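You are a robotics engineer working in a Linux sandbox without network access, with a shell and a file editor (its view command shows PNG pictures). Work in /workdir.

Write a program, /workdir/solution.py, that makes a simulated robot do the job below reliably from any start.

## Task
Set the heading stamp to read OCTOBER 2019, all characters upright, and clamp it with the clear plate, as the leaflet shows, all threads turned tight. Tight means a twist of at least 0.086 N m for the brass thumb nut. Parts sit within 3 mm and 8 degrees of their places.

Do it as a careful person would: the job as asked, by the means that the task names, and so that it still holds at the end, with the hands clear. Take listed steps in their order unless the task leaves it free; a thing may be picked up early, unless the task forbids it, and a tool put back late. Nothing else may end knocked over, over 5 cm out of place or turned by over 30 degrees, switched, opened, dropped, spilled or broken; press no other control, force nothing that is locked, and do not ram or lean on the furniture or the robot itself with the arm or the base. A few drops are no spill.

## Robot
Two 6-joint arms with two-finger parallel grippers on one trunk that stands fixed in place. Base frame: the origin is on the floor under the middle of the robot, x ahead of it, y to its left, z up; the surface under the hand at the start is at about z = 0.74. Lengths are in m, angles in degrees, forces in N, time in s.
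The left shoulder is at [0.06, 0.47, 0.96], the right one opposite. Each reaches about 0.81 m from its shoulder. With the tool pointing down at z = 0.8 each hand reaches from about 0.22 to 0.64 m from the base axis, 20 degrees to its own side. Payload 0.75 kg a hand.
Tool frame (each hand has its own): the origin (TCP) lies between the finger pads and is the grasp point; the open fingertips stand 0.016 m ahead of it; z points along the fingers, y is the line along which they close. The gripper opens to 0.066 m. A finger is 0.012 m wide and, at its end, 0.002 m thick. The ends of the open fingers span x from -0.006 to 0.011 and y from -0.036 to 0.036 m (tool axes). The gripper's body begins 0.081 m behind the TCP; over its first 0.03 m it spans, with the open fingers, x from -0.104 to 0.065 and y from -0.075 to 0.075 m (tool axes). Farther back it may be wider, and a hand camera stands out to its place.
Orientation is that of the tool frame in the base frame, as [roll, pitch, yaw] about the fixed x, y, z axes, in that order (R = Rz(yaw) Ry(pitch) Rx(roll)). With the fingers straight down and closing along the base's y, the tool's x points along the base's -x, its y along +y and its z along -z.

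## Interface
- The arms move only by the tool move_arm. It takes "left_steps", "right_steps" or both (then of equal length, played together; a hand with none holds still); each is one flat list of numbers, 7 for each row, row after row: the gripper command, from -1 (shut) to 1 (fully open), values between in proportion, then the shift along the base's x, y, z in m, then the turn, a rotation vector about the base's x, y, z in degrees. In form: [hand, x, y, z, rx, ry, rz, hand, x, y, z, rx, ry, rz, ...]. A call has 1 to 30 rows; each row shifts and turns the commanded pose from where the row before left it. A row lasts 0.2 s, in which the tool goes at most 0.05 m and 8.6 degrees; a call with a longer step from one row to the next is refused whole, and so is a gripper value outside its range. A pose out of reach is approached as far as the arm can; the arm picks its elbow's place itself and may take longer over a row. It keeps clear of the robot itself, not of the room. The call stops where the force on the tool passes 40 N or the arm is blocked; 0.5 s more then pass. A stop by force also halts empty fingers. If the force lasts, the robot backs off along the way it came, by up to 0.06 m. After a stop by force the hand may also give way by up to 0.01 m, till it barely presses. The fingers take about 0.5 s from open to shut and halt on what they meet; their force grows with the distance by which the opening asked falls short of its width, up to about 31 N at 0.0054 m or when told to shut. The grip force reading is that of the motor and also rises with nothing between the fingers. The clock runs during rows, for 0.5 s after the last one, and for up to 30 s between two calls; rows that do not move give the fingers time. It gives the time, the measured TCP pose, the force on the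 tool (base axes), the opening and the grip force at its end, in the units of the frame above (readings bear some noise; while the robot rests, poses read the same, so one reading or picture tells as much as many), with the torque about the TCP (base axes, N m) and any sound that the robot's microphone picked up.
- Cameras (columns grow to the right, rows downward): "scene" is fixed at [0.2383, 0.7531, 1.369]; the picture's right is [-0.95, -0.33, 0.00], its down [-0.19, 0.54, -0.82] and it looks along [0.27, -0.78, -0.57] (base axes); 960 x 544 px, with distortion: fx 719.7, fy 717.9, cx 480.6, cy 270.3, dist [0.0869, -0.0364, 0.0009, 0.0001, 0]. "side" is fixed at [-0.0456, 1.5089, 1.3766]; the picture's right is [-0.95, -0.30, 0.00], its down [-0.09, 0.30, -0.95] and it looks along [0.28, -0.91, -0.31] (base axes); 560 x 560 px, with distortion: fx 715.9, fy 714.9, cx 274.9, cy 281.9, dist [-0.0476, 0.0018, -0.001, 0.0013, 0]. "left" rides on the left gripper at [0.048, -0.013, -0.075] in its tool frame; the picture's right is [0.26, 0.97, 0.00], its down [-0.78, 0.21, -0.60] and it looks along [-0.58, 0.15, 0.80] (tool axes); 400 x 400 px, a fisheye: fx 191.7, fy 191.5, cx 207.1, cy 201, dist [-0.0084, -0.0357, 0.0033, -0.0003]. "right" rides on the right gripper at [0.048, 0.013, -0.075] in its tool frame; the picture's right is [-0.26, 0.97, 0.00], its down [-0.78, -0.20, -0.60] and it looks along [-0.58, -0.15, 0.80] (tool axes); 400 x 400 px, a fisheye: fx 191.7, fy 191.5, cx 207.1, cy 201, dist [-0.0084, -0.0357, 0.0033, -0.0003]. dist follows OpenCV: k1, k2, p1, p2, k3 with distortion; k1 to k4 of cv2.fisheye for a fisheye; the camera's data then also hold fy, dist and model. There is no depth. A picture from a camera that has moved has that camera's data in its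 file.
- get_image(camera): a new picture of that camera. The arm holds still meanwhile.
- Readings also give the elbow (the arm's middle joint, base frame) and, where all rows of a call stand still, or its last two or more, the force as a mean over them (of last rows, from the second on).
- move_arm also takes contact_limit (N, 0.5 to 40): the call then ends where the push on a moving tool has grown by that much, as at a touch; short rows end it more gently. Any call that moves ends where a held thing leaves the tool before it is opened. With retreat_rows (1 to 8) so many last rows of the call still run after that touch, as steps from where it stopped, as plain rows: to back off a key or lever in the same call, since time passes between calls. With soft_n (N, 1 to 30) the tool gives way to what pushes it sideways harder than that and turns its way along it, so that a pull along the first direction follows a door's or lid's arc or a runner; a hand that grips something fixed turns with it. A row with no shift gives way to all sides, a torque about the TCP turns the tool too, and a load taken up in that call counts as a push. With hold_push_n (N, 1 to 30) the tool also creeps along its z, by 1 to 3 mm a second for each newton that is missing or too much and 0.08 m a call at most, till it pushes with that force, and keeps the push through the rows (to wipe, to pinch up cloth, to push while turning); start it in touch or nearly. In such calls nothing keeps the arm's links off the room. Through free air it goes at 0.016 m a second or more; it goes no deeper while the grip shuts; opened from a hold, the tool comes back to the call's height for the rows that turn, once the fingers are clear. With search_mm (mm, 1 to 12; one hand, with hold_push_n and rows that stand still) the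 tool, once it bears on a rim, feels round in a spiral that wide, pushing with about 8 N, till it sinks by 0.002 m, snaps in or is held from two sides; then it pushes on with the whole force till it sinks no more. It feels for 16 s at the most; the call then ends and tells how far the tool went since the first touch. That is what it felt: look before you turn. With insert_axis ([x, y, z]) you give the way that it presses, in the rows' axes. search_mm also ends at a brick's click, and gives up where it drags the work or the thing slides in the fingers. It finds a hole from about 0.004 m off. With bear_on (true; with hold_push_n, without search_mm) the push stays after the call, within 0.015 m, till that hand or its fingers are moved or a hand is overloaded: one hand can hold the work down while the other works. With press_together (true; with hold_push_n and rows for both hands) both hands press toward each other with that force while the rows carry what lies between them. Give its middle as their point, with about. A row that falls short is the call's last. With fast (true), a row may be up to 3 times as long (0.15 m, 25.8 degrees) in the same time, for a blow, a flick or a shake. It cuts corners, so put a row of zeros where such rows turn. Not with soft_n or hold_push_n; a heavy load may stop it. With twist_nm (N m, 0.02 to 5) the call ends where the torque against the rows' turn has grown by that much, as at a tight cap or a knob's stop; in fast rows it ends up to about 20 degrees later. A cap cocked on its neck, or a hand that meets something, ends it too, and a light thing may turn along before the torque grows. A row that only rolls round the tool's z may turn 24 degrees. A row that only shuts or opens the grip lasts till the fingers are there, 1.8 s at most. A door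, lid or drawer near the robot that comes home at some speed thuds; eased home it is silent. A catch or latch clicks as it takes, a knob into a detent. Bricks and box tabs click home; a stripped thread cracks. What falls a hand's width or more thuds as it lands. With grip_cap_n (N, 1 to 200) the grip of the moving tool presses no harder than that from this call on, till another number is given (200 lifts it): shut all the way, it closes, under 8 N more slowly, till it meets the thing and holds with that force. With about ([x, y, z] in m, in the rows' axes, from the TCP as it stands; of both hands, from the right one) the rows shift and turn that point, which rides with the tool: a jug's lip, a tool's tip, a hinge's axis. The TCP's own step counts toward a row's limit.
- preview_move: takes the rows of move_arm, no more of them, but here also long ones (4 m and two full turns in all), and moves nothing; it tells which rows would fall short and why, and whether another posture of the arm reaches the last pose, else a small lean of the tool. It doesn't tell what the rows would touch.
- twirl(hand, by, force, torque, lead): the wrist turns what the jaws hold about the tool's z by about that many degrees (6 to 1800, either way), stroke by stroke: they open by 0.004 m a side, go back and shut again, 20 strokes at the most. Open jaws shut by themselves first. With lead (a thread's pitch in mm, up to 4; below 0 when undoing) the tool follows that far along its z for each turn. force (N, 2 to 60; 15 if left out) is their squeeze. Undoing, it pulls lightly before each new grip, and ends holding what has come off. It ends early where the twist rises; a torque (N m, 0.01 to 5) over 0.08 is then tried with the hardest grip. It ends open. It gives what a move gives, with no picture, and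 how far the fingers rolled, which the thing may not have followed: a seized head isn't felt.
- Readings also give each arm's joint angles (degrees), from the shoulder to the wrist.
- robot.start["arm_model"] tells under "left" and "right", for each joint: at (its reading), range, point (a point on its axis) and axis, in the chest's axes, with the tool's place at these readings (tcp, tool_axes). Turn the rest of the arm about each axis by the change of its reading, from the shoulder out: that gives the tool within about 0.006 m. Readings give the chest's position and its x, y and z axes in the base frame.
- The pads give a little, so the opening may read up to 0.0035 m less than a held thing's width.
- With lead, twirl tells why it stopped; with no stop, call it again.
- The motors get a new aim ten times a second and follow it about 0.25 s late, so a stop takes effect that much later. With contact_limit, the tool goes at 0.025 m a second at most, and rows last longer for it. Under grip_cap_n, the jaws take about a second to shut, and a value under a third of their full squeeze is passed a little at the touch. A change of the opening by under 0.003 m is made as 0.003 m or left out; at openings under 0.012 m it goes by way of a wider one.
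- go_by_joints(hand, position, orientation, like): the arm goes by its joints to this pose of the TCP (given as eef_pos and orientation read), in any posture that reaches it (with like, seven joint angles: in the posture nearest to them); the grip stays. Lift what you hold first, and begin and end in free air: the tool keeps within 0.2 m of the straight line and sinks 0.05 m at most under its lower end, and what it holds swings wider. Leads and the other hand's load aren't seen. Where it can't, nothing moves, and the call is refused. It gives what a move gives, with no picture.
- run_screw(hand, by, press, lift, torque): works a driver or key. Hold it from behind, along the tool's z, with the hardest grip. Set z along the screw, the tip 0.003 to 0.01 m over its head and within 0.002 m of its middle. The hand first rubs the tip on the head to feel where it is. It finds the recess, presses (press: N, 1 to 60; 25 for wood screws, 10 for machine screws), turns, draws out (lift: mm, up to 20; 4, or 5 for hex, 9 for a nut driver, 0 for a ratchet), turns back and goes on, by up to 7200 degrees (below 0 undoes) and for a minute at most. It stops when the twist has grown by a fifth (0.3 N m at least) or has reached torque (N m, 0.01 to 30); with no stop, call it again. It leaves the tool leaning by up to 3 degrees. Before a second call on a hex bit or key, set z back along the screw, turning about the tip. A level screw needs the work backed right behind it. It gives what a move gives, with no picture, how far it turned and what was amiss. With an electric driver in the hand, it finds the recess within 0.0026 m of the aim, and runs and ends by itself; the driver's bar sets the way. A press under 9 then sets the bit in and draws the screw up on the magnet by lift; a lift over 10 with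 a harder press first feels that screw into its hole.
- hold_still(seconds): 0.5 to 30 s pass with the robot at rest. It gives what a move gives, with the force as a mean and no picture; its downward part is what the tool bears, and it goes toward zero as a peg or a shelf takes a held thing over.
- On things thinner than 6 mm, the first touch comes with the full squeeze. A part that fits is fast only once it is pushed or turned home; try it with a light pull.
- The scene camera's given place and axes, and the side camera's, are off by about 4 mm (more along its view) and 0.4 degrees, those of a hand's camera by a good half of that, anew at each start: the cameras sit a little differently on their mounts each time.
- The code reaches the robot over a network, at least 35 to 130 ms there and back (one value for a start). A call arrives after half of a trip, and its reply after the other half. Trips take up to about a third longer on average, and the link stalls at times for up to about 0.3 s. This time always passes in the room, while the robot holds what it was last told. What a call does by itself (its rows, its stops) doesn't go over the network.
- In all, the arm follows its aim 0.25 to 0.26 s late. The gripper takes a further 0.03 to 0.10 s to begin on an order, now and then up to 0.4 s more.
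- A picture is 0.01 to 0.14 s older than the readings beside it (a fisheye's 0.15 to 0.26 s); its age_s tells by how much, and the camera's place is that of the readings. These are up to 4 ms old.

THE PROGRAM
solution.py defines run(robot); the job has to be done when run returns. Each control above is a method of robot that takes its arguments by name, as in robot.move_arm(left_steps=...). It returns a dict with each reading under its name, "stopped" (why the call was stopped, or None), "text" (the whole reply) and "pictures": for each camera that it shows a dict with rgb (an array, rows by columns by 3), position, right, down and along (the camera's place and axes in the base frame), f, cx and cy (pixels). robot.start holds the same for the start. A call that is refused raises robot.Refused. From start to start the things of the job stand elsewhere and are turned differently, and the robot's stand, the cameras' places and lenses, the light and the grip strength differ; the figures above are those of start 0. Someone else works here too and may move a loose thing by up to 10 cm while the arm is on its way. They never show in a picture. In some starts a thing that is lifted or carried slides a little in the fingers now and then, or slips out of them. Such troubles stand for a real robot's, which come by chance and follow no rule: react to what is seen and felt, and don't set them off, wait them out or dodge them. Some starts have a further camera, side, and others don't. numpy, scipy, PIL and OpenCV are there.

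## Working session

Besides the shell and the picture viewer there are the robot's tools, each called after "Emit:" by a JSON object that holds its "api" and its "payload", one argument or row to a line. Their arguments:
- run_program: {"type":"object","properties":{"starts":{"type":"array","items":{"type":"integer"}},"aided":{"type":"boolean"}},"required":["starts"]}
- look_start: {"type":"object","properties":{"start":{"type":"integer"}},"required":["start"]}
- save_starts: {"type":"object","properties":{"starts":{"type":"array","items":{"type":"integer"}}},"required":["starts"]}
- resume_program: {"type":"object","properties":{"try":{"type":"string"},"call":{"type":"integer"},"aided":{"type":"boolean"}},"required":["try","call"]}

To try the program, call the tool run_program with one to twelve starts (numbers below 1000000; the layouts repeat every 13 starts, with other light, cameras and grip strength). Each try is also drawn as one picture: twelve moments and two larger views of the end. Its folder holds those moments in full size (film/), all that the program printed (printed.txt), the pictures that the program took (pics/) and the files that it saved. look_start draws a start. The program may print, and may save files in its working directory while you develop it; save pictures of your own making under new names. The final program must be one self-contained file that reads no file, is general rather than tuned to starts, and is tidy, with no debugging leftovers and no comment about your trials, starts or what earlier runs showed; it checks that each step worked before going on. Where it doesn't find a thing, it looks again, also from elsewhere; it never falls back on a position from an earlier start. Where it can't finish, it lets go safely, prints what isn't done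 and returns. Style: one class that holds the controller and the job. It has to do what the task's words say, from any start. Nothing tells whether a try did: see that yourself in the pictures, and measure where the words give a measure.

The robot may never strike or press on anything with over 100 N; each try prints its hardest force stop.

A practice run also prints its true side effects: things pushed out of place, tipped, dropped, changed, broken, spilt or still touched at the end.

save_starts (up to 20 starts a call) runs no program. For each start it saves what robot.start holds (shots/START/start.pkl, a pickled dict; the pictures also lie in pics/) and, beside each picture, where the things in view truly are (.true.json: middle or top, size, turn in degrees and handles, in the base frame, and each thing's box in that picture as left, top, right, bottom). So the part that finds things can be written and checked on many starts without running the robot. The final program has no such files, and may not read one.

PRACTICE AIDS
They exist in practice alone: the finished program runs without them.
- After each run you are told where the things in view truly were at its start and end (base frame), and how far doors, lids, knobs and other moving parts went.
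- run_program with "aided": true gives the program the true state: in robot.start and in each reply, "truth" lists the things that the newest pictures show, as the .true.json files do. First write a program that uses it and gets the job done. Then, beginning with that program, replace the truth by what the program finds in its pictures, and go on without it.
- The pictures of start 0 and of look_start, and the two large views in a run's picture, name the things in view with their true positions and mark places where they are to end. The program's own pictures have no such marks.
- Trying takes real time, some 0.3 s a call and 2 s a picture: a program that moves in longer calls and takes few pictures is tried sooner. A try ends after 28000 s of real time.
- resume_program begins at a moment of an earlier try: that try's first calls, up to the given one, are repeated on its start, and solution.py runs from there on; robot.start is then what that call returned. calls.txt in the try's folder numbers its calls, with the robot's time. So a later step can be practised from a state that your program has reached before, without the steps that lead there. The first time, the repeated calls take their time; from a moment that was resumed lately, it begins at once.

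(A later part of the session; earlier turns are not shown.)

```bash
cd /workdir; cat src/a_base.py src/b_sight.py
```

```text
"""Sets the heading stamp to OCTOBER 2019 and clamps it with the clear plate."""
import collections
import contextlib
import functools
import itertools
from types import SimpleNamespace

import cv2
import numpy as np
from scipy import ndimage
from scipy.spatial.transform import Rotation

deg = np.radians
UP = np.array([0.0, 0.0, 1.0])
HANDS = ("left", "right")

# The arms (m, rad).
UPPER_ARM = np.array([0.05955, 0.0, 0.3])
FOREARM, WRIST_TO_TCP = 0.3, 0.1997
FLANGE = np.array([[0.0, 0, 1], [0, 1, 0], [-1, 0, 0]])
JOINT_LOW = deg([-100, -100, -85, -100, 12, -170])
JOINT_HIGH = deg([100, 69.3, 85, 100, 120, 170])
WRIST_REACH = 0.592  # farther out, the elbow's friction reads as a large force
SLIDING_LEAD = deg([0.03, 0.68, 0.42, 0.12, 0.15, 0.10])  # how far a joint trails its aim
STICKING_LEAD = deg([0.45, 1.25, 0.95, 0.60, 0.70, 0.55])
USUAL_SAG, MOST_SAG = deg([0, -1.1, -0.5, 0, 0.1, 0]), deg([3, 4, 7, 3, 5, 3])  # aim less reading, at rest
FULL_OPENING = 0.066
TIP_X, TIP_Z = 0.0037, 0.016  # the middle of a finger's end in the tool's axes
TABLE = 0.74
NEAR_EDGE = 0.195  # nothing is set down nearer to the robot


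# ---------------------------------------------------------------- geometry

def spin(vector):
    return Rotation.from_rotvec(vector).as_matrix()


def spin_of(matrix):
    return Rotation.from_matrix(matrix).as_rotvec()


def about(axis, angle):
    """Rotation about the x (0), y (1) or z (2) axis."""
    i, j = (axis + 1) % 3, (axis + 2) % 3
    matrix = np.eye(3)
    matrix[i, i] = matrix[j, j] = np.cos(angle)
    matrix[j, i] = np.sin(angle)
    matrix[i, j] = -matrix[j, i]
    return matrix


def pose(position, rotation=None):
    matrix = np.eye(4)
    matrix[:3, 3] = position
    if rotation is not None:
        matrix[:3, :3] = rotation
    return matrix


def nudge(six):
    """The pose of a shift and a rotation vector."""
    return pose(six[:3], spin(six[3:]))


def standing(xy, yaw=0.0, z=TABLE):
    return pose([xy[0], xy[1], z], about(2, yaw))


def inverse(matrix):
    return pose(-matrix[:3, :3].T @ matrix[:3, 3], matrix[:3, :3].T)


def apply(matrix, points):
    return np.asarray(points, float) @ matrix[:3, :3].T + matrix[:3, 3]


def shifted(matrix, shift):
    return pose(matrix[:3, 3] + shift, matrix[:3, :3])


def yaw_of(matrix):
    return np.arctan2(matrix[1, 0] - matrix[0, 1], matrix[0, 0] + matrix[1, 1])


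def wrap(angle, period=2 * np.pi):
    return (angle + period / 2) % period - period / 2


def bearing(vector):
    return np.arctan2(vector[1], vector[0])


def norm(vector):
    return np.linalg.norm(vector, axis=-1)


def unit(vector):
    return vector / (norm(vector)[..., None] + 1e-12)


def pointing(heading, lean=0.0):
    """Fingers down, leaning toward the heading; the hand camera is on the side away from it."""
    return about(2, heading) @ about(1, -lean) @ np.diag([-1.0, 1, -1])


def forward(shoulder, q):
    """The tool's pose at these joint angles."""
    upper = about(2, q[0]) @ about(1, q[1])
    fore = upper @ about(1, q[2])
    hand = fore @ about(0, q[3]) @ about(1, q[4]) @ about(0, q[5])
    tcp = shoulder + upper @ UPPER_ARM + fore[:, 0] * FOREARM + hand[:, 0] * WRIST_TO_TCP
    return pose(tcp, hand @ FLANGE)


def backward(shoulder, tool):
    """The joint angles for a tool pose (elbow up), and the wrist's distance from the shoulder."""
    wrist = tool[:3, 3] - tool[:3, 2] * WRIST_TO_TCP - shoulder
    out, distance, upper = np.hypot(*wrist[:2]), norm(wrist), norm(UPPER_ARM)
    cosine = (upper ** 2 + distance ** 2 - FOREARM ** 2) / (2 * upper * distance)
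    rise = np.arctan2(wrist[2], out) + np.arccos(np.clip(cosine, -1, 1))
    fall = np.arctan2(upper * np.sin(rise) - wrist[2], out - upper * np.cos(rise))
    q0, q1 = bearing(wrist), np.arctan2(UPPER_ARM[2], UPPER_ARM[0]) - rise
    m = (about(2, q0) @ about(1, fall)).T @ tool[:3, :3] @ FLANGE.T
    q = [q0, q1, fall - q1, np.arctan2(m[1, 0], -m[2, 0]), np.arccos(np.clip(m[0, 0], -1, 1)),
         np.arctan2(m[0, 1], m[0, 2])]
    return np.array(q), distance


# ---------------------------------------------------------------- cameras

def make_view(picture):
    axes = np.array([picture["right"], picture["down"], picture["along"]], float).T
    return SimpleNamespace(
        rgb=np.asarray(picture["rgb"], np.float32)[..., :3],
        pose=pose(picture["position"], Rotation.from_matrix(axes).as_matrix()),
        focal=np.array([picture["f"], picture.get("fy", picture["f"])]),
        centre=np.array([picture["cx"], picture["cy"]]),
        dist=np.r_[picture.get("dist", []), np.zeros(5)][:5],
        fisheye=picture.get("model") == "fisheye",
        clear=np.ones(np.shape(picture["rgb"])[:2], np.uint8))


def project(view, points):
    """The pixels at which points, given in the camera's axes, show."""
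    x, y, z = np.moveaxis(np.asarray(points), -1, 0)
    k = view.dist
    if view.fisheye:
        radius = np.hypot(x, y) + 1e-12
        angle = np.minimum(np.arctan2(radius, z), 1.5)
        a2 = angle * angle
        scale = angle * (1 + a2 * (k[0] + a2 * (k[1] + a2 * (k[2] + a2 * k[3])))) / radius
        x, y = x * scale, y * scale
    else:
        x, y = x / np.maximum(z, 1e-3), y / np.maximum(z, 1e-3)
        r2 = np.minimum(x * x + y * y, 1.6)
        scale = 1 + r2 * (k[0] + r2 * (k[1] + r2 * k[4]))
        x, y = (x * scale + 2 * k[2] * x * y + k[3] * (r2 + 2 * x * x),
                y * scale + 2 * k[3] * x * y + k[2] * (r2 + 2 * y * y))
    return np.stack([x, y], -1) * view.focal + view.centre


def on_level(camera, directions, z):
    """Where rays from a camera meet the level z."""
    directions = directions @ camera[:3, :3].T
    return camera[:3, 3] + directions * ((z - camera[2, 3]) / np.minimum(directions[..., 2], -1e-3))[..., None]


def sample(image, pixels, mode=cv2.INTER_LINEAR):
    """Image values at a list or a grid of pixels."""
    grid = np.asarray(pixels, np.float32)
    if grid.ndim == 2:
        return cv2.remap(image, grid[None], None, mode)[0]
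    return cv2.remap(image, grid, None, mode)



# ---------------------------------------------------------------- colours

TELLING = np.array([1.5, 1, 0.6])  # how much redness, blueness and light say about an outline


def flat_grid(half_x, half_y, step):
    """Points of a plane, laid out as a picture with x to the right and y up."""
    xs, ys = (np.arange(-round(half / step), round(half / step) + 1) * step for half in (half_x, half_y))
    x, y = np.meshgrid(xs, -ys)
    return np.stack([x, y, 0 * x], -1)


def tints(rgb):
    """Redness and blueness against green, which light and shade leave much alone."""
    logs = np.log(np.maximum(rgb, 0) + 6)
    return np.stack([logs[..., 0] - logs[..., 1], logs[..., 2] - logs[..., 1]], -1)


def looks_of(rgb):
    """The tints and, on the same scale, the light."""
    return np.dstack([tints(rgb), np.log(np.maximum(rgb[..., 1], 0) + 6)])


def against_table(rgb, points, shown):
    """How much redder, bluer and lighter than the table each point of a level shows."""
    looks = looks_of(rgb)
    return np.moveaxis(looks - np.median(looks[shown & (points[..., 0] < 0.66)], 0), -1, 0)


def walnut(red, blue, light):
    """Grows from the table's colour by way of the pegs' to that of the racks."""
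    return red + 0.9 * blue - 0.07 * light


def is_teal(rgb):
    return (rgb[..., 1] - rgb[..., 0]) / (rgb[..., 1] + rgb[..., 0] + 12) > 0.08


def blur(image, sigma):
    return cv2.GaussianBlur(np.asarray(image, np.float32), (0, 0), sigma)


def peaks(score, least, apart):
    """Rows and columns of local maxima, the best first."""
    top = (score == ndimage.maximum_filter(score, apart)) & (score > least)
    return sorted(zip(*np.nonzero(top)), key=lambda cell: -score[cell])


# ---------------------------------------------------------------- labels

def oval(x, y, wide, high, start=0, end=360):
    return [(x + wide * np.cos(a), y + high * np.sin(a)) for a in deg(np.linspace(start, end, 17))]


GLYPHS = {  # middle lines of the strokes, in mm
    "O": [oval(0, 0.3, 3.4, 4.1)],
    "C": [oval(0.2, 0.3, 3.2, 4.1, 35, 325)],
    "T": [[(-3.2, 4.3), (3.2, 4.3)], [(0, 4.2), (0, -3.8)]],
    "B": [oval(0.4, 2.4, 2, 1.9, 90, -90) + [(-2.4, 0.5)],
          oval(0.9, -1.7, 1.9, 2, 90, -90) + [(-2.5, -3.7), (-2.5, 4.3), (0.5, 4.3)]],
    "E": [[(2.8, 4.3), (-2.3, 4.3), (-2.3, -3.6), (3, -3.6)], [(-2.2, 0.4), (2.4, 0.4)]],
    "R": [[(-2.4, -3.8), (-2.4, 4.3)] + oval(0.7, 2.1, 2.1, 2.2, 90, -90) + [(-2.4, 0)], [(0.7, 0), (2.7, -3.9)]],
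    "N": [[(-2.6, -3.8), (-2.3, 4.6), (2.5, -4), (2.7, 4.5)]],
    "V": [[(-3, 4.4), (0, -4.1), (3, 4.4)]],
    "M": [[(-3, -3.8), (-2.5, 4.8), (0, -3.5), (2.5, 4.8), (3, -3.8)]],
    "2": [oval(0, 2.3, 2.2, 2, 170, -45) + [(-1.7, -2.3), (-2.4, -3.7), (2.4, -3.7)]],
    "0": [oval(0, 0.4, 2, 4.2)],
    "1": [[(-1.3, 3.2), (0.3, 4.5), (0.2, -3.7)], [(-1.5, -3.7), (1.9, -3.7)]],
    "9": [oval(0, 2, 2.2, 2.4), oval(-0.2, 0.1, 2.5, 3.8, 30, -135), [(-3.5, -6.2), (3.5, -6.2)]],
    "8": [oval(0, 2.5, 2.1, 2), oval(0, -1.6, 2.3, 2.2)],
    "3": [oval(-0.2, 2.5, 2.1, 1.9, 165, -95), oval(-0.1, -1.6, 2.3, 2.1, 90, -165)],
}
LABEL_GRID = flat_grid(0.009, 0.009, 0.0005)
LABEL_RIM = np.abs(LABEL_GRID).max(-1)


@functools.lru_cache(None)
def label_picture(glyph, softness):
    """Paper and ink of a label on LABEL_GRID, blurred by so many tenths of a mm."""
    fine = flat_grid(0.012, 0.012, 0.0001)
    ink = np.zeros(fine.shape[:2], np.uint8)
    for stroke in GLYPHS[glyph]:
        underline = stroke[0][1] < -5
        cv2.polylines(ink, [np.int32(np.array(stroke) * [80, -80] + 960)], False, 1, 6 if underline else 12, shift=3)
    paper = np.abs(fine).max(-1) < 0.00745
    return tuple(blur(layer, softness)[30:211:5, 30:211:5] for layer in (paper, ink))


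def likeness(a, b):
    return float(unit(a - a.mean()) @ unit(b - b.mean()))


def softness_at(view, point):
    return int(np.clip(0.9e4 * norm(point) / view.focal[0], 4, 16))


def fit_label(view, glyph, label):
    """Refines a label's pose in the camera's axes; a change of size counts as one of distance."""
    paper, ink = label_picture(glyph, softness_at(view, label[:3, 3]))
    basis = np.stack([np.ones(paper.size), paper.ravel(), ink.ravel()], 1)
    inner, label = LABEL_RIM.ravel() < 0.0066, label.copy()
    x, y = LABEL_GRID[..., 0].ravel(), LABEL_GRID[..., 1].ravel()
    for _ in range(8):
        rgb = sample(view.rgb, project(view, apply(label, LABEL_GRID)), cv2.INTER_CUBIC).reshape(-1, 3)
        seen = np.where(inner, 1.0, 0.6)
        gains = np.linalg.lstsq(basis * seen[:, None], rgb[:, 2] * seen, rcond=None)[0]
        model = basis @ gains
        down, right = (slope.ravel() / 0.0005 for slope in np.gradient(model.reshape(paper.shape)))
        slopes = np.stack([right, -down, -down * x - right * y, right * x - down * y], 1)
        step = np.linalg.lstsq(np.c_[slopes, basis] * seen[:, None], (model - rgb[:, 2]) * seen, rcond=None)[0]
        step = np.clip(step[:4], -np.array([0.001, 0.001, 0.1, 0.05]), [0.001, 0.001, 0.1, 0.05])
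        label = label @ pose([step[0], step[1], 0], about(2, step[2]))
        label[:3, 3] /= 1 + step[3]
        if norm(step[:2]) < 2e-5 and norm(step[2:]) < 0.003:
            break
    return SimpleNamespace(glyph=glyph, pose=label, whole=likeness(rgb[:, 2], model),
                           score=likeness(rgb[inner].sum(1), -ink.ravel()[inner]))


def read_label(view, guess, glyphs=tuple(GLYPHS)):
    """Readings of the label near a pose in the camera's axes, the likeliest first."""
    softness = softness_at(view, guess[:3, 3])
    paper, ink = label_picture("O", softness)
    plain = paper - blur(ink, 5)
    grid, found = flat_grid(0.014, 0.014, 0.0005), []
    for angle in deg(np.arange(0, 90, 7.5)):
        turned = guess @ pose([0, 0, 0], about(2, angle))
        blue = sample(view.rgb, project(view, apply(turned, grid)))[..., 2]
        _, best, _, (column, row) = cv2.minMaxLoc(cv2.matchTemplate(blue, plain, cv2.TM_CCOEFF_NORMED))
        found.append((best, turned @ pose(grid[row + 18, column + 18])))
    square = max(found, key=lambda item: item[0])[1]
    grid, found = flat_grid(0.008, 0.008, 0.0005), []
    for quarter in range(4):
        turned = square @ pose([0, 0, 0], about(2, quarter * np.pi / 2))
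        grey = -sample(view.rgb, project(view, apply(turned, grid))).sum(-1)
        for glyph in glyphs:
            match = cv2.matchTemplate(grey, label_picture(glyph, softness)[1][6:-6, 6:-6], cv2.TM_CCOEFF_NORMED)
            _, best, _, (column, row) = cv2.minMaxLoc(match)
            found.append((best, glyph, turned @ pose(grid[row + 12, column + 12])))
    found.sort(key=lambda item: -item[0])
    readings = [fit_label(view, glyph, start) for best, glyph, start in found[:7] if best > max(0.5, found[0][0] - 0.2)]
    return sorted(readings, key=lambda reading: -reading.score)


# ---------------------------------------------------------------- outlines

def rectangle(x, y, half_x, half_y, z, margin, step=0.003):
    """Points along the sides of a rectangle, each with its outward direction."""
    marks = []
    for axis, (along, across) in enumerate(((half_x, half_y), (half_y, half_x))):
        for t, side in itertools.product(np.linspace(margin - along, along - margin, int(2 * along / step)), (-1, 1)):
            point, out = np.roll([t, side * across], axis), np.roll([0, side], axis)
            marks.append([x + point[0], y + point[1], z, *out, 0, -out[1], out[0], 0])
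    return np.array(marks, float)


def find_edges(view, place, marks, reach, strength):
    """Looks across each mark (point, outward, along) for the edge that strength(inside, outside) rates best."""
    points = apply(place, marks[:, :3])
    at = project(view, points)
    out, along = (project(view, points + 1e-4 * marks[:, k:k + 3] @ place[:3, :3].T) - at for k in (3, 6))
    along = unit(along)
    across = along[:, ::-1] * [1, -1]
    across *= np.where((across * out).sum(1) < 0, -1, 1)[:, None]
    offsets = np.arange(-reach - 2, reach + 2.01, 0.25)
    line = at[:, None] + across[:, None] * offsets[:, None]
    profile = sum(sample(view.rgb, line + k * along[:, None], cv2.INTER_CUBIC) for k in (-1, 0, 1)) / 3
    rating = strength(profile[:, 2:-14], profile[:, 14:-2], profile[:, 10:-6] - profile[:, 6:-10])
    rows, best = np.arange(len(at)), np.clip(rating.argmax(1), 1, rating.shape[1] - 2)
    before, top, after = (rating[rows, best + k] for k in (-1, 0, 1))
    good = (top >= np.maximum(before, after)) & (np.minimum(before, after) > 0) & (top > 1)
    good &= sample(view.clear, line[:, ::8], cv2.INTER_NEAREST).all(1)
    offset = offsets[best + 8] + np.clip(0.125 * (before - after) / (before - 2 * top + after - 1e-6), -0.2, 0.2)
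    return at + across * offset[:, None], across, good


def fit_outline(view, place, marks, strength, spread, reaches=(4, 2.5, 1.5)):
    """Refines a thing's pose in the camera's axes on its edges.

    spread tells how far each of its three shifts and three turns may be off at first.
    """
    six, spread = np.zeros(6), np.asarray(spread, float)
    for reach in reaches:
        edges, across, good = find_edges(view, place @ nudge(six), marks, reach, strength)

        def misses(change):
            return ((project(view, apply(place @ nudge(change), marks[:, :3])) - edges) * across).sum(1)

        for scale in (reach / 2, reach / 4, reach / 5, reach / 5):
            miss = misses(six)
            slopes = np.stack([(misses(six + 1e-5 * axis) - miss) / 1e-5 for axis in np.eye(6)], 1)
            weights = good / (1 + (miss / scale) ** 2)
            firmness = slopes.T @ (slopes * weights[:, None]) + np.diag(spread ** -2)
            six = six - np.linalg.solve(firmness, slopes.T @ (weights * miss) + six / spread ** 2)
    hits = good & (np.abs(misses(six)) < np.maximum(0.7, 0.0005 * view.focal[0] / norm(apply(place, marks[:, :3]))))
    shown = sample(view.clear, edges, cv2.INTER_NEAREST) > 0
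    return SimpleNamespace(pose=place @ nudge(six), hits=int(hits.sum()), score=hits.sum() / (shown.sum() + 3),
                           firmness=firmness)


FRAME_HEIGHT, PITCH, ROW = 0.018, 0.02044, 0.0179
POCKETS = np.array([((k - 3) * PITCH, ROW, 0) for k in range(7)] + [((k - 1.5) * PITCH, -ROW, 0) for k in range(4)])
FRAME_RIM = rectangle(0, 0, 0.098, 0.0329, FRAME_HEIGHT, 0.009, 0.004)
MOUTHS = [rectangle(x, y, 0.0088, 0.0088, FRAME_HEIGHT, 0.003, 0.004) * [1, 1, 1, -1, -1, 1, 1, 1, 1] for x, y, _ in POCKETS]
FRAME_MARKS = np.vstack([FRAME_RIM] + MOUTHS + [FRAME_RIM[FRAME_RIM[:, 3] != 0]] * 2)  # the ends count threefold
LOOK_ALIKES = ([pose([k * PITCH, 0, 0]) for k in (-2, -1, 1, 2)]
               + [pose([k * PITCH, 0, 0], about(2, np.pi)) for k in (-1.5, -0.5, 0, 0.5, 1.5)])


def teal_edge(inside, outside, change):
    return norm(change) / 8 * is_teal(inside) * ((change[..., 1] < 0) | (change[..., 0] > change[..., 1] + 5))


def finger_marks():
    """The outlines of the open fingers' ends as the hand camera sees them, in the tool's axes."""
    marks = []
    for side in (-1, 1):
        front, back = (np.array([TIP_X + x, side * FULL_OPENING / 2, TIP_Z]) for x in (0.0051, -0.0051))
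        for start, along, out, steps in (
                (front, (0.21, 0.41 * side, -1), (1, side / 2, 0), np.arange(3, 35, 2)),
                (back, (-0.33, 0.08 * side, -1), (0, -side, 0), np.arange(4, 45, 3)),
                (front, (-1, 0, 0), (0, -side, 1), np.arange(2, 9))):
            marks += [np.r_[start + np.array(along) * step / 1000, out, along] for step in steps]
    return np.array(marks)


def dark_edge(inside, outside, change):
    return change.sum(-1) / 30 * (inside.max(-1) < 0.7 * outside.max(-1))


def hide(view, corners, margin=2):
    """Marks what a convex body, given by corners in the camera's axes, covers of the view."""
    shares = np.linspace(0, 1, 7)[:, None, None, None]
    points = corners[:, None] * shares + corners[None] * (1 - shares)
    hull = np.int32(np.round(cv2.convexHull(np.float32(project(view, points.reshape(-1, 3))))))
    cv2.fillConvexPoly(view.clear, hull, 0)
    cv2.polylines(view.clear, [hull], True, 0, 2 * margin - 1)


def hide_hand(view, mount, width):
    """Marks the fingers, the gripper's body and the fisheye's dark corners."""
    rows, columns = np.indices(view.clear.shape)
    view.clear &= np.hypot(columns - view.centre[0], rows - view.centre[1]) < 1.0 * view.focal[0] + 5
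    view.clear &= rows < view.centre[1] + 0.7 * view.focal[1]
    for side in (-1, 1):
        corners = np.array([[0.0094, 0, 0.016], [-0.001, 0, 0.016], [0.019, 0.018, -0.028], [-0.025, 0.004, -0.055],
                            [0.02, 0.04, -0.05], [-0.03, 0.04, -0.06]]) * [1, side, 1] + [0, side * width / 2, 0]
        hide(view, apply(inverse(mount), corners))
```

```bash
cd /workdir; cat src/c_find.py
```

```text
# ---------------------------------------------------------------- finding things

PEG_HALF, PEG_HEIGHT, RUBBER = 0.008, 0.033, 0.003
NUT_RADIUS, NUT_HEIGHT = 0.009, 0.014
KNOB_RADIUS, KNOB_HEIGHT, SHEET = 0.008, 0.026, 0.006
STUD_X, STUD_HEIGHT, LEDGE, RACK_HEIGHT, RACK_FLOOR = 0.085, 0.05, 0.002, 0.018, 0.008
ON_TOP = TABLE + RACK_HEIGHT + PEG_HEIGHT  # the label of a peg that stands on a rack or the frame, not in a pocket
RACK_SIZES = np.array([(0.088, 0.063), (0.064, 0.043)])  # half their lengths and widths
BODIES = {  # boxes in each thing's own axes: at the middle of its top, for the frame of its foot
    "peg": [((-PEG_HALF, -PEG_HALF, -PEG_HEIGHT), (PEG_HALF, PEG_HALF, 0))],
    "nut": [((-NUT_RADIUS, -NUT_RADIUS, -NUT_HEIGHT), (NUT_RADIUS, NUT_RADIUS, 0))],
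    "plate": [((-KNOB_RADIUS, -KNOB_RADIUS, -KNOB_HEIGHT), (KNOB_RADIUS, KNOB_RADIUS, 0)),
              ((-0.095, -0.028, -KNOB_HEIGHT), (0.095, 0.028, SHEET - KNOB_HEIGHT))],
    "frame": [((-0.098, -0.033, 0), (0.098, 0.033, FRAME_HEIGHT))]
    + [((x - 0.003, -0.003, 0), (x + 0.003, 0.003, STUD_HEIGHT)) for x in (-STUD_X, STUD_X)],
}


class Thing(SimpleNamespace):
    __eq__, __hash__ = object.__eq__, object.__hash__


def make_thing(kind, place, boxes=None, **more):
    return Thing(kind=kind, pose=place, boxes=np.array(boxes or BODIES[kind], float),
                 **{"glyph": None, "sure": True, "astray": False, "sightings": [], "distance": 1.0, "shot": None, **more})


def corners_of(box):
    return np.array(list(itertools.product(*np.transpose(box))))


def distance_to(thing, points):
    """How far points are from a thing; below zero inside it."""
    local = apply(inverse(thing.pose), points)[..., None, :]
    gaps = np.maximum(thing.boxes[:, 0] - local, local - thing.boxes[:, 1])
    return (norm(np.maximum(gaps, 0)) + np.minimum(gaps.max(-1), 0)).min(-1)


def middle_of(thing):
    return apply(thing.pose, thing.boxes[0].mean(0))


def tilt_of(place):
    """By how many quarter turns a pose is off upright."""
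    return round(1 - place[2, 2])


def resting(kind, xy, heading=0.0, tilt=0, floor=0.0):
    """The pose of a part with its middle over xy, tipped toward the heading by so many quarter turns."""
    box, turn = np.array(BODIES[kind][0]), about(2, heading) @ about(1, tilt * np.pi / 2)
    return pose([*xy[:2], TABLE + floor + np.abs(turn[2]) @ np.ptp(box, axis=0) / 2], turn) @ pose(-box.mean(0))


def from_above(view, camera, z, step=0.001, distance=0.27):
    """The picture laid onto the level z: its points, colours, and where it shows them well."""
    points = flat_grid(0.22, 0.22, step) + [camera[0, 3], camera[1, 3], z]
    local = apply(inverse(camera), points)
    pixels = project(view, local)
    shown = (sample(view.clear, pixels, cv2.INTER_NEAREST) > 0) & (local[..., 2] > 0)
    shown &= norm(local) < min(distance, (camera[2, 3] - z) / 0.6)
    return points, sample(view.rgb, pixels), shown


def stands_out(values, shown, inner, outer):
    """By how much a spot of the inner size exceeds its surround, sizes in cells."""
    weights = shown.astype(np.float32)
    sums = [[cv2.boxFilter(np.float32(layer), -1, (size, size), normalize=False) for size in (inner, inner + 4, outer)]
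            for layer in (values * weights, weights)]
    (spot, near, far), (spot_area, near_area, far_area) = sums
    return (spot / inner ** 2 - (far - near) / (far_area - near_area + 1)) * (spot_area > 0.95 * inner ** 2)


def find_labels(view, camera):
    """Readings of all labels on standing pegs, with poses in the camera's axes."""
    points, rgb, shown = from_above(view, camera, TABLE + PEG_HEIGHT + 0.003)
    paper = cv2.morphologyEx(np.log(rgb[..., 2] + 6), cv2.MORPH_CLOSE, np.ones((5, 5)))
    found = []
    for cell in peaks(stands_out(paper, shown, 11, 27), 0.15, 15)[:30]:
        readings = read_label(view, inverse(camera) @ pose(points[cell]))
        if readings and readings[0].score > 0.75 and readings[0].whole > 0.75:
            place = readings[0].pose[:3, 3]
            if abs(apply(camera, place)[2] - points[cell][2]) < 0.02 and all(
                    norm(other[0].pose[:3, 3] - place) > 0.01 for other in found):
                found.append(readings)
    return found


def blob_rectangles(mask, points, least_area):
    """The pose and half sizes of the smallest rectangle round each large patch, its long side along x."""
    patches, count = ndimage.label(mask)
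    cell, found = abs(points[0, 1, 0] - points[0, 0, 0]), []
    for patch in range(1, count + 1):
        inside = points[patches == patch]
        if len(inside) * cell ** 2 > least_area:
            middle, sizes, angle = cv2.minAreaRect(np.float32(inside[:, :2]))
            found.append((standing(middle, deg(angle + 90 * (sizes[0] < sizes[1]))), np.sort(sizes)[::-1] / 2))
    return found


def tidied(mask, fill, trim):
    mask = cv2.morphologyEx(np.uint8(mask), cv2.MORPH_CLOSE, np.ones((fill, fill)))
    return cv2.morphologyEx(mask, cv2.MORPH_OPEN, cv2.getStructuringElement(cv2.MORPH_ELLIPSE, (trim, trim))) > 0


def best_rectangle(shares, points, half):
    """The mean and the pose of the rectangle of this half size that covers most of a map."""
    grid, found = flat_grid(0.12, 0.12, abs(points[0, 1, 0] - points[0, 0, 0])), []
    for yaw in deg(np.arange(0, 180, 2)):
        inside = np.float32(np.all(np.abs(grid @ about(2, yaw))[..., :2] < half, -1))
        means = cv2.filter2D(np.float32(shares), -1, inside / inside.sum(), borderType=cv2.BORDER_CONSTANT)
        _, best, _, (column, row) = cv2.minMaxLoc(means)
        found.append((best, standing(points[row, column], yaw)))
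    return max(found, key=lambda item: item[0])


def find_furniture(sights):
    """The racks (dark wood) and the leaflet (paler than the table), from many views and their cameras."""
    points = flat_grid(0.35, 0.6, 0.003) + [0.55, -0.05, TABLE]
    votes = np.zeros((2, 2) + points.shape[:2])
    for (view, camera), (k, height) in itertools.product(sights, enumerate((RACK_HEIGHT, 0))):
        local = apply(inverse(camera), points + UP * height)
        pixels = project(view, local)
        rgb, shown = sample(view.rgb, pixels), sample(view.clear, pixels, cv2.INTER_NEAREST) * (norm(local) < 0.4)
        red, blue, light = against_table(rgb, points, shown > 0)
        weight = shown * ((camera[2, 3] - TABLE) / norm(local)) ** 4 * (1 if height else rgb[..., 1] < 250)
        like = (red > 0) & (walnut(red, blue, light) > 0.145) if height else (blue > 0.2) & ~is_teal(rgb)
        votes[k] += [weight * like, weight]
    dark, pale = votes[:, 0] / (votes[:, 1] + 0.01)
    things = []
    for half in RACK_SIZES:
        share, place = best_rectangle(dark, points, half)
        if share > 0.5:
            things.append(make_thing("rack", place, [((*(-half - 0.002), 0), (*(half + 0.002), RACK_HEIGHT))]))
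            dark[distance_to(things[-1], points) < 0.005] = 0
    patches, count = ndimage.label(tidied(pale > 0.5, 3, 13))
    sheet = patches == 1 + np.argmax([np.sum(patches == patch + 1) for patch in range(count)] or [0])
    rows = np.nonzero(sheet.any(1))[0]
    if len(rows) > 40:
        x, y = points[rows, sheet[rows].argmax(1), :2].T
        slope = np.median((x[20:] - x[:-20]) / (y[20:] - y[:-20]))
        edge = standing([np.percentile(x - slope * (y - y.mean()), 25), y.mean()], -np.arctan(slope))
        half = max(0.24, 0.45 - np.ptp(y) / 2)
        things.append(make_thing("leaflet", edge @ pose([0, 0, 0], about(1, deg(25))), [((0, -half, 0), (0.2, half, 0.31))]))
    return things


def fit_on_table(view, camera, place, marks, strength, spread, reaches):
    """Fits a thing that rests as place says but for a shift and a turn along the table; poses in the base frame."""
    along = np.abs(place[2, :3]) < 0.5
    spreads = np.r_[np.where(along, spread[0], 0.0003), np.where(along, 0.002, spread[1])]
    fit = fit_outline(view, inverse(camera) @ place, marks, strength, spreads, reaches)
    found = camera @ fit.pose
    fit.pose = pose([*found[:2, 3], place[2, 3]], about(2, yaw_of(found @ inverse(place))) @ place[:3, :3])
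    return fit


def fit_frame(view, camera, place):
    return fit_on_table(view, camera, place, FRAME_MARKS, teal_edge, (0.01, 0.1), (5, 3, 2, 1.5))


def merit(fit):
    return fit.hits * fit.score


def best_frame_fit(view, camera, guesses):
    """The frame's best fit near the guesses or, since its pockets repeat, near a pose that looks alike."""
    best = max((fit_frame(view, camera, guess) for guess in guesses), key=merit)
    for _ in range(2):
        rival = max((fit_frame(view, camera, best.pose @ other) for other in LOOK_ALIKES), key=merit)
        if merit(rival) < 1.25 * merit(best):
            break
        best = rival
    return best


def frame_guesses(view, camera):
    """Poses of the frame that suit the teal patches, which may show only a part of it."""
    points, rgb, shown = from_above(view, camera, TABLE + FRAME_HEIGHT, 0.002, 0.33)
    return [place @ pose([end * (half[0] - 0.099), 0, 0], about(2, turn))
            for place, half in blob_rectangles(tidied(is_teal(rgb) & shown, 5, 1), points, 0.004)
            if 0.06 < half[0] < 0.112 and 0.027 < half[1] < 0.045 for turn in (0, np.pi) for end in (-1, 0, 1)]


def cylinder(radius, height):
    ring = np.array([radius * about(2, angle)[:, 0] for angle in deg(np.arange(0, 360, 15))])
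    return [np.vstack([ring, ring - UP * height]), ring]


SHAPES = {  # convex parts of even colour
    "nut": cylinder(0.0088, 0.0133),
    "plate": cylinder(0.0078, 0.0183),
    "peg": [corners_of(box) for box in (
        ((-PEG_HALF, -PEG_HALF, RUBBER - PEG_HEIGHT), (PEG_HALF, PEG_HALF, 0)),
        ((-PEG_HALF, -PEG_HALF, RUBBER - PEG_HEIGHT), (-PEG_HALF, PEG_HALF, 0)),
        ((-0.007, -0.007, -PEG_HEIGHT), (0.007, 0.007, RUBBER - PEG_HEIGHT)),
        ((-0.0075, -0.0075, 0), (0.0075, 0.0075, 0)))],
}
PLATE_RIM = rectangle(0, 0, 0.095, 0.028, SHEET - KNOB_HEIGHT, 0.008)


def paint_shape(kind, place, eye, middle, half, step):
    """One layer for each part of a thing, as the eye sees it on a level grid round a middle."""
    parts = SHAPES[kind]
    canvas = np.zeros((4 * round(half / step) + 1,) * 2, np.uint8)
    for k in sorted(range(len(parts)), key=lambda k: -norm(apply(place, parts[k].mean(0)) - eye) * (k != 1)):
        flat = on_level(pose(eye), apply(place, parts[k]) - eye, middle[2]) - middle
        cells = np.round((flat[:, :2] * [1, -1] + half) / step * 32)
        cv2.fillConvexPoly(canvas, cv2.convexHull(np.int32(cells)), k + 1, shift=4)
    return [blur(canvas == k + 1, 0.007 * norm(middle - eye) / step)[::2, ::2] for k in range(len(parts))]


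def match_shape(view, camera, kind, places, reach, step):
    """Shifts a thing along the table till its parts explain most of the picture's fine detail."""
    middle, eye = apply(places[0], SHAPES[kind][0].mean(0)), camera[:3, 3]
    half, coarse = 0.028 if kind == "peg" else 0.02, 0.004 / step
    pixels = project(view, apply(inverse(camera), flat_grid(half + reach, half + reach, step) + middle))
    shown = np.float32(sample(view.clear, pixels, cv2.INTER_NEAREST))[..., None]
    looks = looks_of(sample(view.rgb, pixels)) * TELLING * shown
    detail = np.float32((looks - blur(looks, coarse) / (blur(shown, coarse)[..., None] + 1e-6)) * shown)
    best = SimpleNamespace(gain=-1.0)
    for place in places:
        layers = np.array([layer - blur(layer, coarse) for layer in paint_shape(kind, place, eye, middle, half, step)])
        sums = np.array([[cv2.matchTemplate(channel, layer, cv2.TM_CCORR) for channel in cv2.split(detail)]
                         for layer in layers])
        overlap = np.einsum("ixy,jxy->ij", layers, layers) + 1e-6 / step ** 2 * np.eye(len(layers))
        colours = np.einsum("ij,jcxy->icxy", np.linalg.inv(overlap), sums)
        gains = (colours * sums).sum((0, 1))
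        fine = cv2.resize(gains, None, fx=3, fy=3, interpolation=cv2.INTER_CUBIC)
        _, gain, _, cell = cv2.minMaxLoc(fine)
        if gain > best.gain:
            column, row = np.array(cell) // 3
            near = blur(np.abs(layers).sum(0) > 0.1, 1) > 0.1
            window = detail[row:row + len(near), column:column + len(near)]
            best = SimpleNamespace(
                gain=gain, score=gain / (np.sum(window[near] ** 2) + 1e-6),
                colours=colours[:, :, row, column] / TELLING,
                pose=shifted(place, [*((np.array(cell) - (len(fine) - 1) / 2) * step / 3 * [1, -1]), 0]),
                shown=shown[row:row + len(near), column:column + len(near)][near].mean())
    return best


def fit_lying(view, camera, xy):
    """Fits a peg on its side, first roughly and then finely."""
    headings = deg(np.arange(0, 360, 10))
    for reach, step in ((0.014, 0.001), (0.002, 0.0005)):
        fit = match_shape(view, camera, "peg", [resting("peg", xy, heading, 1) for heading in headings], reach, step)
        xy, headings = apply(fit.pose, -PEG_HEIGHT / 2 * UP), bearing(fit.pose[:3, 2]) + deg(np.arange(-8, 9, 2))
    return fit


def fit_round(view, camera, kind, place):
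    return match_shape(view, camera, kind, [match_shape(view, camera, kind, [place], 0.008, 0.001).pose], 0.002, 0.0005)


def fit_plate(view, camera, knob):
    """Turns the plate about its knob till its bluish sheet fits; gives the step of tint at its rim and the pose."""
    def step_at(yaw, gap):
        place = inverse(camera) @ knob @ pose([0, 0, 0], about(2, yaw))
        pixels = [project(view, apply(place, PLATE_RIM[:, :3] + side * gap * PLATE_RIM[:, 3:6])) for side in (-1, 1)]
        inside, outside = (tints(sample(view.rgb, at)) for at in pixels)
        shown = np.all([sample(view.clear, at, cv2.INTER_NEAREST) for at in pixels], 0)
        return np.clip((inside - outside) @ [-0.7, 1], -0.15, 0.15)[shown].sum() / (shown.sum() + 20)

    yaw = max(deg(np.arange(0, 180, 2)), key=lambda yaw: step_at(yaw, 0.003))
    near = yaw + deg(np.arange(-3, 3.1, 0.25))
    steps = np.array([step_at(yaw, 0.0015) + step_at(yaw, 0.0025) for yaw in near]) / 2
    return steps.max(), knob @ pose([0, 0, 0], about(2, np.average(near, weights=np.exp((steps - steps.max()) / 0.004))))


def without(view, camera, things):
    """The view with these things marked as not clear."""
    view = SimpleNamespace(**{**vars(view), "clear": view.clear.copy()})
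    for thing in things:
        for box in thing.boxes:
            corners = apply(inverse(camera) @ thing.pose, corners_of(box + [[-0.0025], [0.0025]]))
            if thing.kind != "leaflet" and norm(corners).min() < 0.35:
                hide(view, corners, 1)
    return view


def find_loose(view, camera, known):
    """Nuts, the plate and pegs on their sides, away from the known things."""
    view = without(view, camera, known)
    points, rgb, shown = from_above(view, camera, TABLE + 0.012)
    shown &= points[..., 0] > NEAR_EDGE - 0.02
    for thing in known:
        if thing.kind == "leaflet":
            shown &= apply(inverse(thing.pose), points)[..., 0] < -0.004
    brass, wood = stands_out(tints(rgb) @ [-0.5, -1], shown, 13, 35), stands_out(tints(rgb) @ [1, 0.15], shown, 13, 41)
    found = []
    for cell in peaks(brass, 0.22, 21)[:3]:
        fit = fit_round(view, camera, "nut", resting("nut", points[cell]))
        if fit.score > 0.55 and fit.shown > 0.8:
            found.append(make_thing("nut", fit.pose))
    for cell in peaks(wood, 0.045, 31)[:5]:
        if brass[cell] > 0.3 or any(distance_to(thing, points[cell]) < 0.01 for thing in found if thing.kind != "plate"):
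            continue
        knob = fit_round(view, camera, "plate", resting("plate", points[cell]))
        peg = fit_lying(view, camera, points[cell])
        if knob.gain > 0.55 * peg.gain:
            step, place = fit_plate(view, camera, knob.pose)
            if knob.score > 0.35 and knob.shown > 0.8 and step > 0.025:
                found.append(make_thing("plate", place))
        elif peg.score > 0.48 and peg.shown > 0.8:
            found.append(make_thing("peg", peg.pose, sure=peg.colours[2, 0] > 0.24))
    return found


def oblong(half_x, half_y):
    return lambda x, y: np.minimum(half_x - np.abs(x), half_y - np.abs(y))


def disc(radius, hole=-1.0):
    return lambda x, y: np.minimum(radius - np.hypot(x, y), np.hypot(x, y) - hole)


FACES = {  # for each way to rest: the tilt, the height of the face that is on top, and how deep a point lies within it
    "peg": [(1, 0.016, oblong(0.015, 0.008)), (1, 0.02, oblong(0.0125, 0.008))],  # flat, or sloping into a pocket
    "nut": [(0, 0.0133, disc(0.0088)), (1, 0.011, oblong(0.0067, 0.0088)), (2, 0.0133, disc(0.0088, 0.0028))],
    "plate": [(0, KNOB_HEIGHT, disc(0.0078))],
}
FLOORS = (0.0, RACK_HEIGHT, PEG_HEIGHT + 0.005)  # the table, a rack or the frame, the tops of pegs


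def edge_field(layers):
    """Edges as complex numbers of twice their direction, so that it is all one which side is the lighter."""
    down, right = np.gradient(np.atleast_3d(blur(layers, 0.7)), axis=(0, 1))
    return np.complex64(((right + 1j * down) ** 2).sum(-1))


def match_face(field, like, depth, heading):
    """(score, cell) where a face has the right colour and shows an edge on all four sides."""
    x, y, _ = np.moveaxis(flat_grid(0.018, 0.018, 0.001) @ about(2, heading), -1, 0)
    rim = edge_field(np.clip(depth(x, y) / 0.001 + 0.5, 0, 1))
    side = np.argmin([depth(x + dx, y + dy) for dx, dy in ((1e-4, 0), (-1e-4, 0), (0, 1e-4), (0, -1e-4))], 0).ravel()
    whole = sum(cv2.filter2D(part(field), -1, part(rim)) for part in (np.real, np.imag)) / np.abs(rim).sum()
    for row, column in peaks(whole * (blur(like, 3) > 0.5), 0.5, 15)[:6]:
        window = np.s_[row - 18:row + 19, column - 18:column + 19]
        sides = np.bincount(side, (field[window] * rim.conj()).real.ravel()) / np.bincount(side, np.abs(rim).ravel())
        if like[window][depth(x, y) > 0.002].mean() > 0.7:
            yield (sides.mean() + sides.min()) / 2, (row, column)


def find_astray(view, camera, known, kind):
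    """Parts of a kind that lie on or against other things or the wrong way up, the clearest first."""
    found = []
    for (tilt, height, depth), floor in itertools.product(FACES[kind], FLOORS):
        points, rgb, shown = from_above(view, camera, TABLE + floor + height, distance=0.25)
        red, blue, light = against_table(rgb, points, shown)
        field = edge_field(np.dstack([red, blue, light]) * TELLING)
        field *= shown / (np.abs(field) + 3 * np.median(np.abs(field[shown])) + 1e-9)
        like = shown & (blue < -0.25)
        if kind != "nut":
            higher = [thing for thing in known if thing.kind in FACES and thing.pose[2, 3] > TABLE + floor + 0.005]
            like = from_above(without(view, camera, higher), camera, TABLE + floor + height, distance=0.25)[2]
            like &= (blue > -0.25) & (red > -0.08) & (walnut(red, blue, light) < 0.185)
        for heading in deg(np.arange(0, 180, 7.5)) if tilt == 1 else [0]:
            for score, cell in match_face(field, like, depth, heading):
                foot = np.r_[points[cell][:2], TABLE + floor]
                under, within = (min(distance_to(thing, foot + z * UP) for thing in known) for z in (-0.006, 0.008))
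                if within > 0 and (under < 0.006 or not floor):
                    found.append((score * (1 if tilt else 0.87), unit(points[cell] - camera[:3, 3]),
                                  resting(kind, foot, heading, tilt, floor)))
    rays, things = [], []
    for score, ray, place in sorted(found, key=lambda item: -item[0]):
        if score > 0.5 and all(norm(ray - other) > 0.1 for other in rays):
            rays.append(ray)
            things.append(make_thing(kind, fit_plate(view, camera, place)[1] if kind == "plate" else place, astray=True))
    return things


def lined_up(found, before):
    """A stray's pose, turned about its middle as near to an earlier one as its looks allow."""
    turn, middle = yaw_of(before @ inverse(found.pose)), middle_of(found)
    if found.kind != "nut" or tilt_of(found.pose) == 1:
        turn -= wrap(turn, np.pi)
    return pose(middle, about(2, turn)) @ pose(-middle) @ found.pose
```

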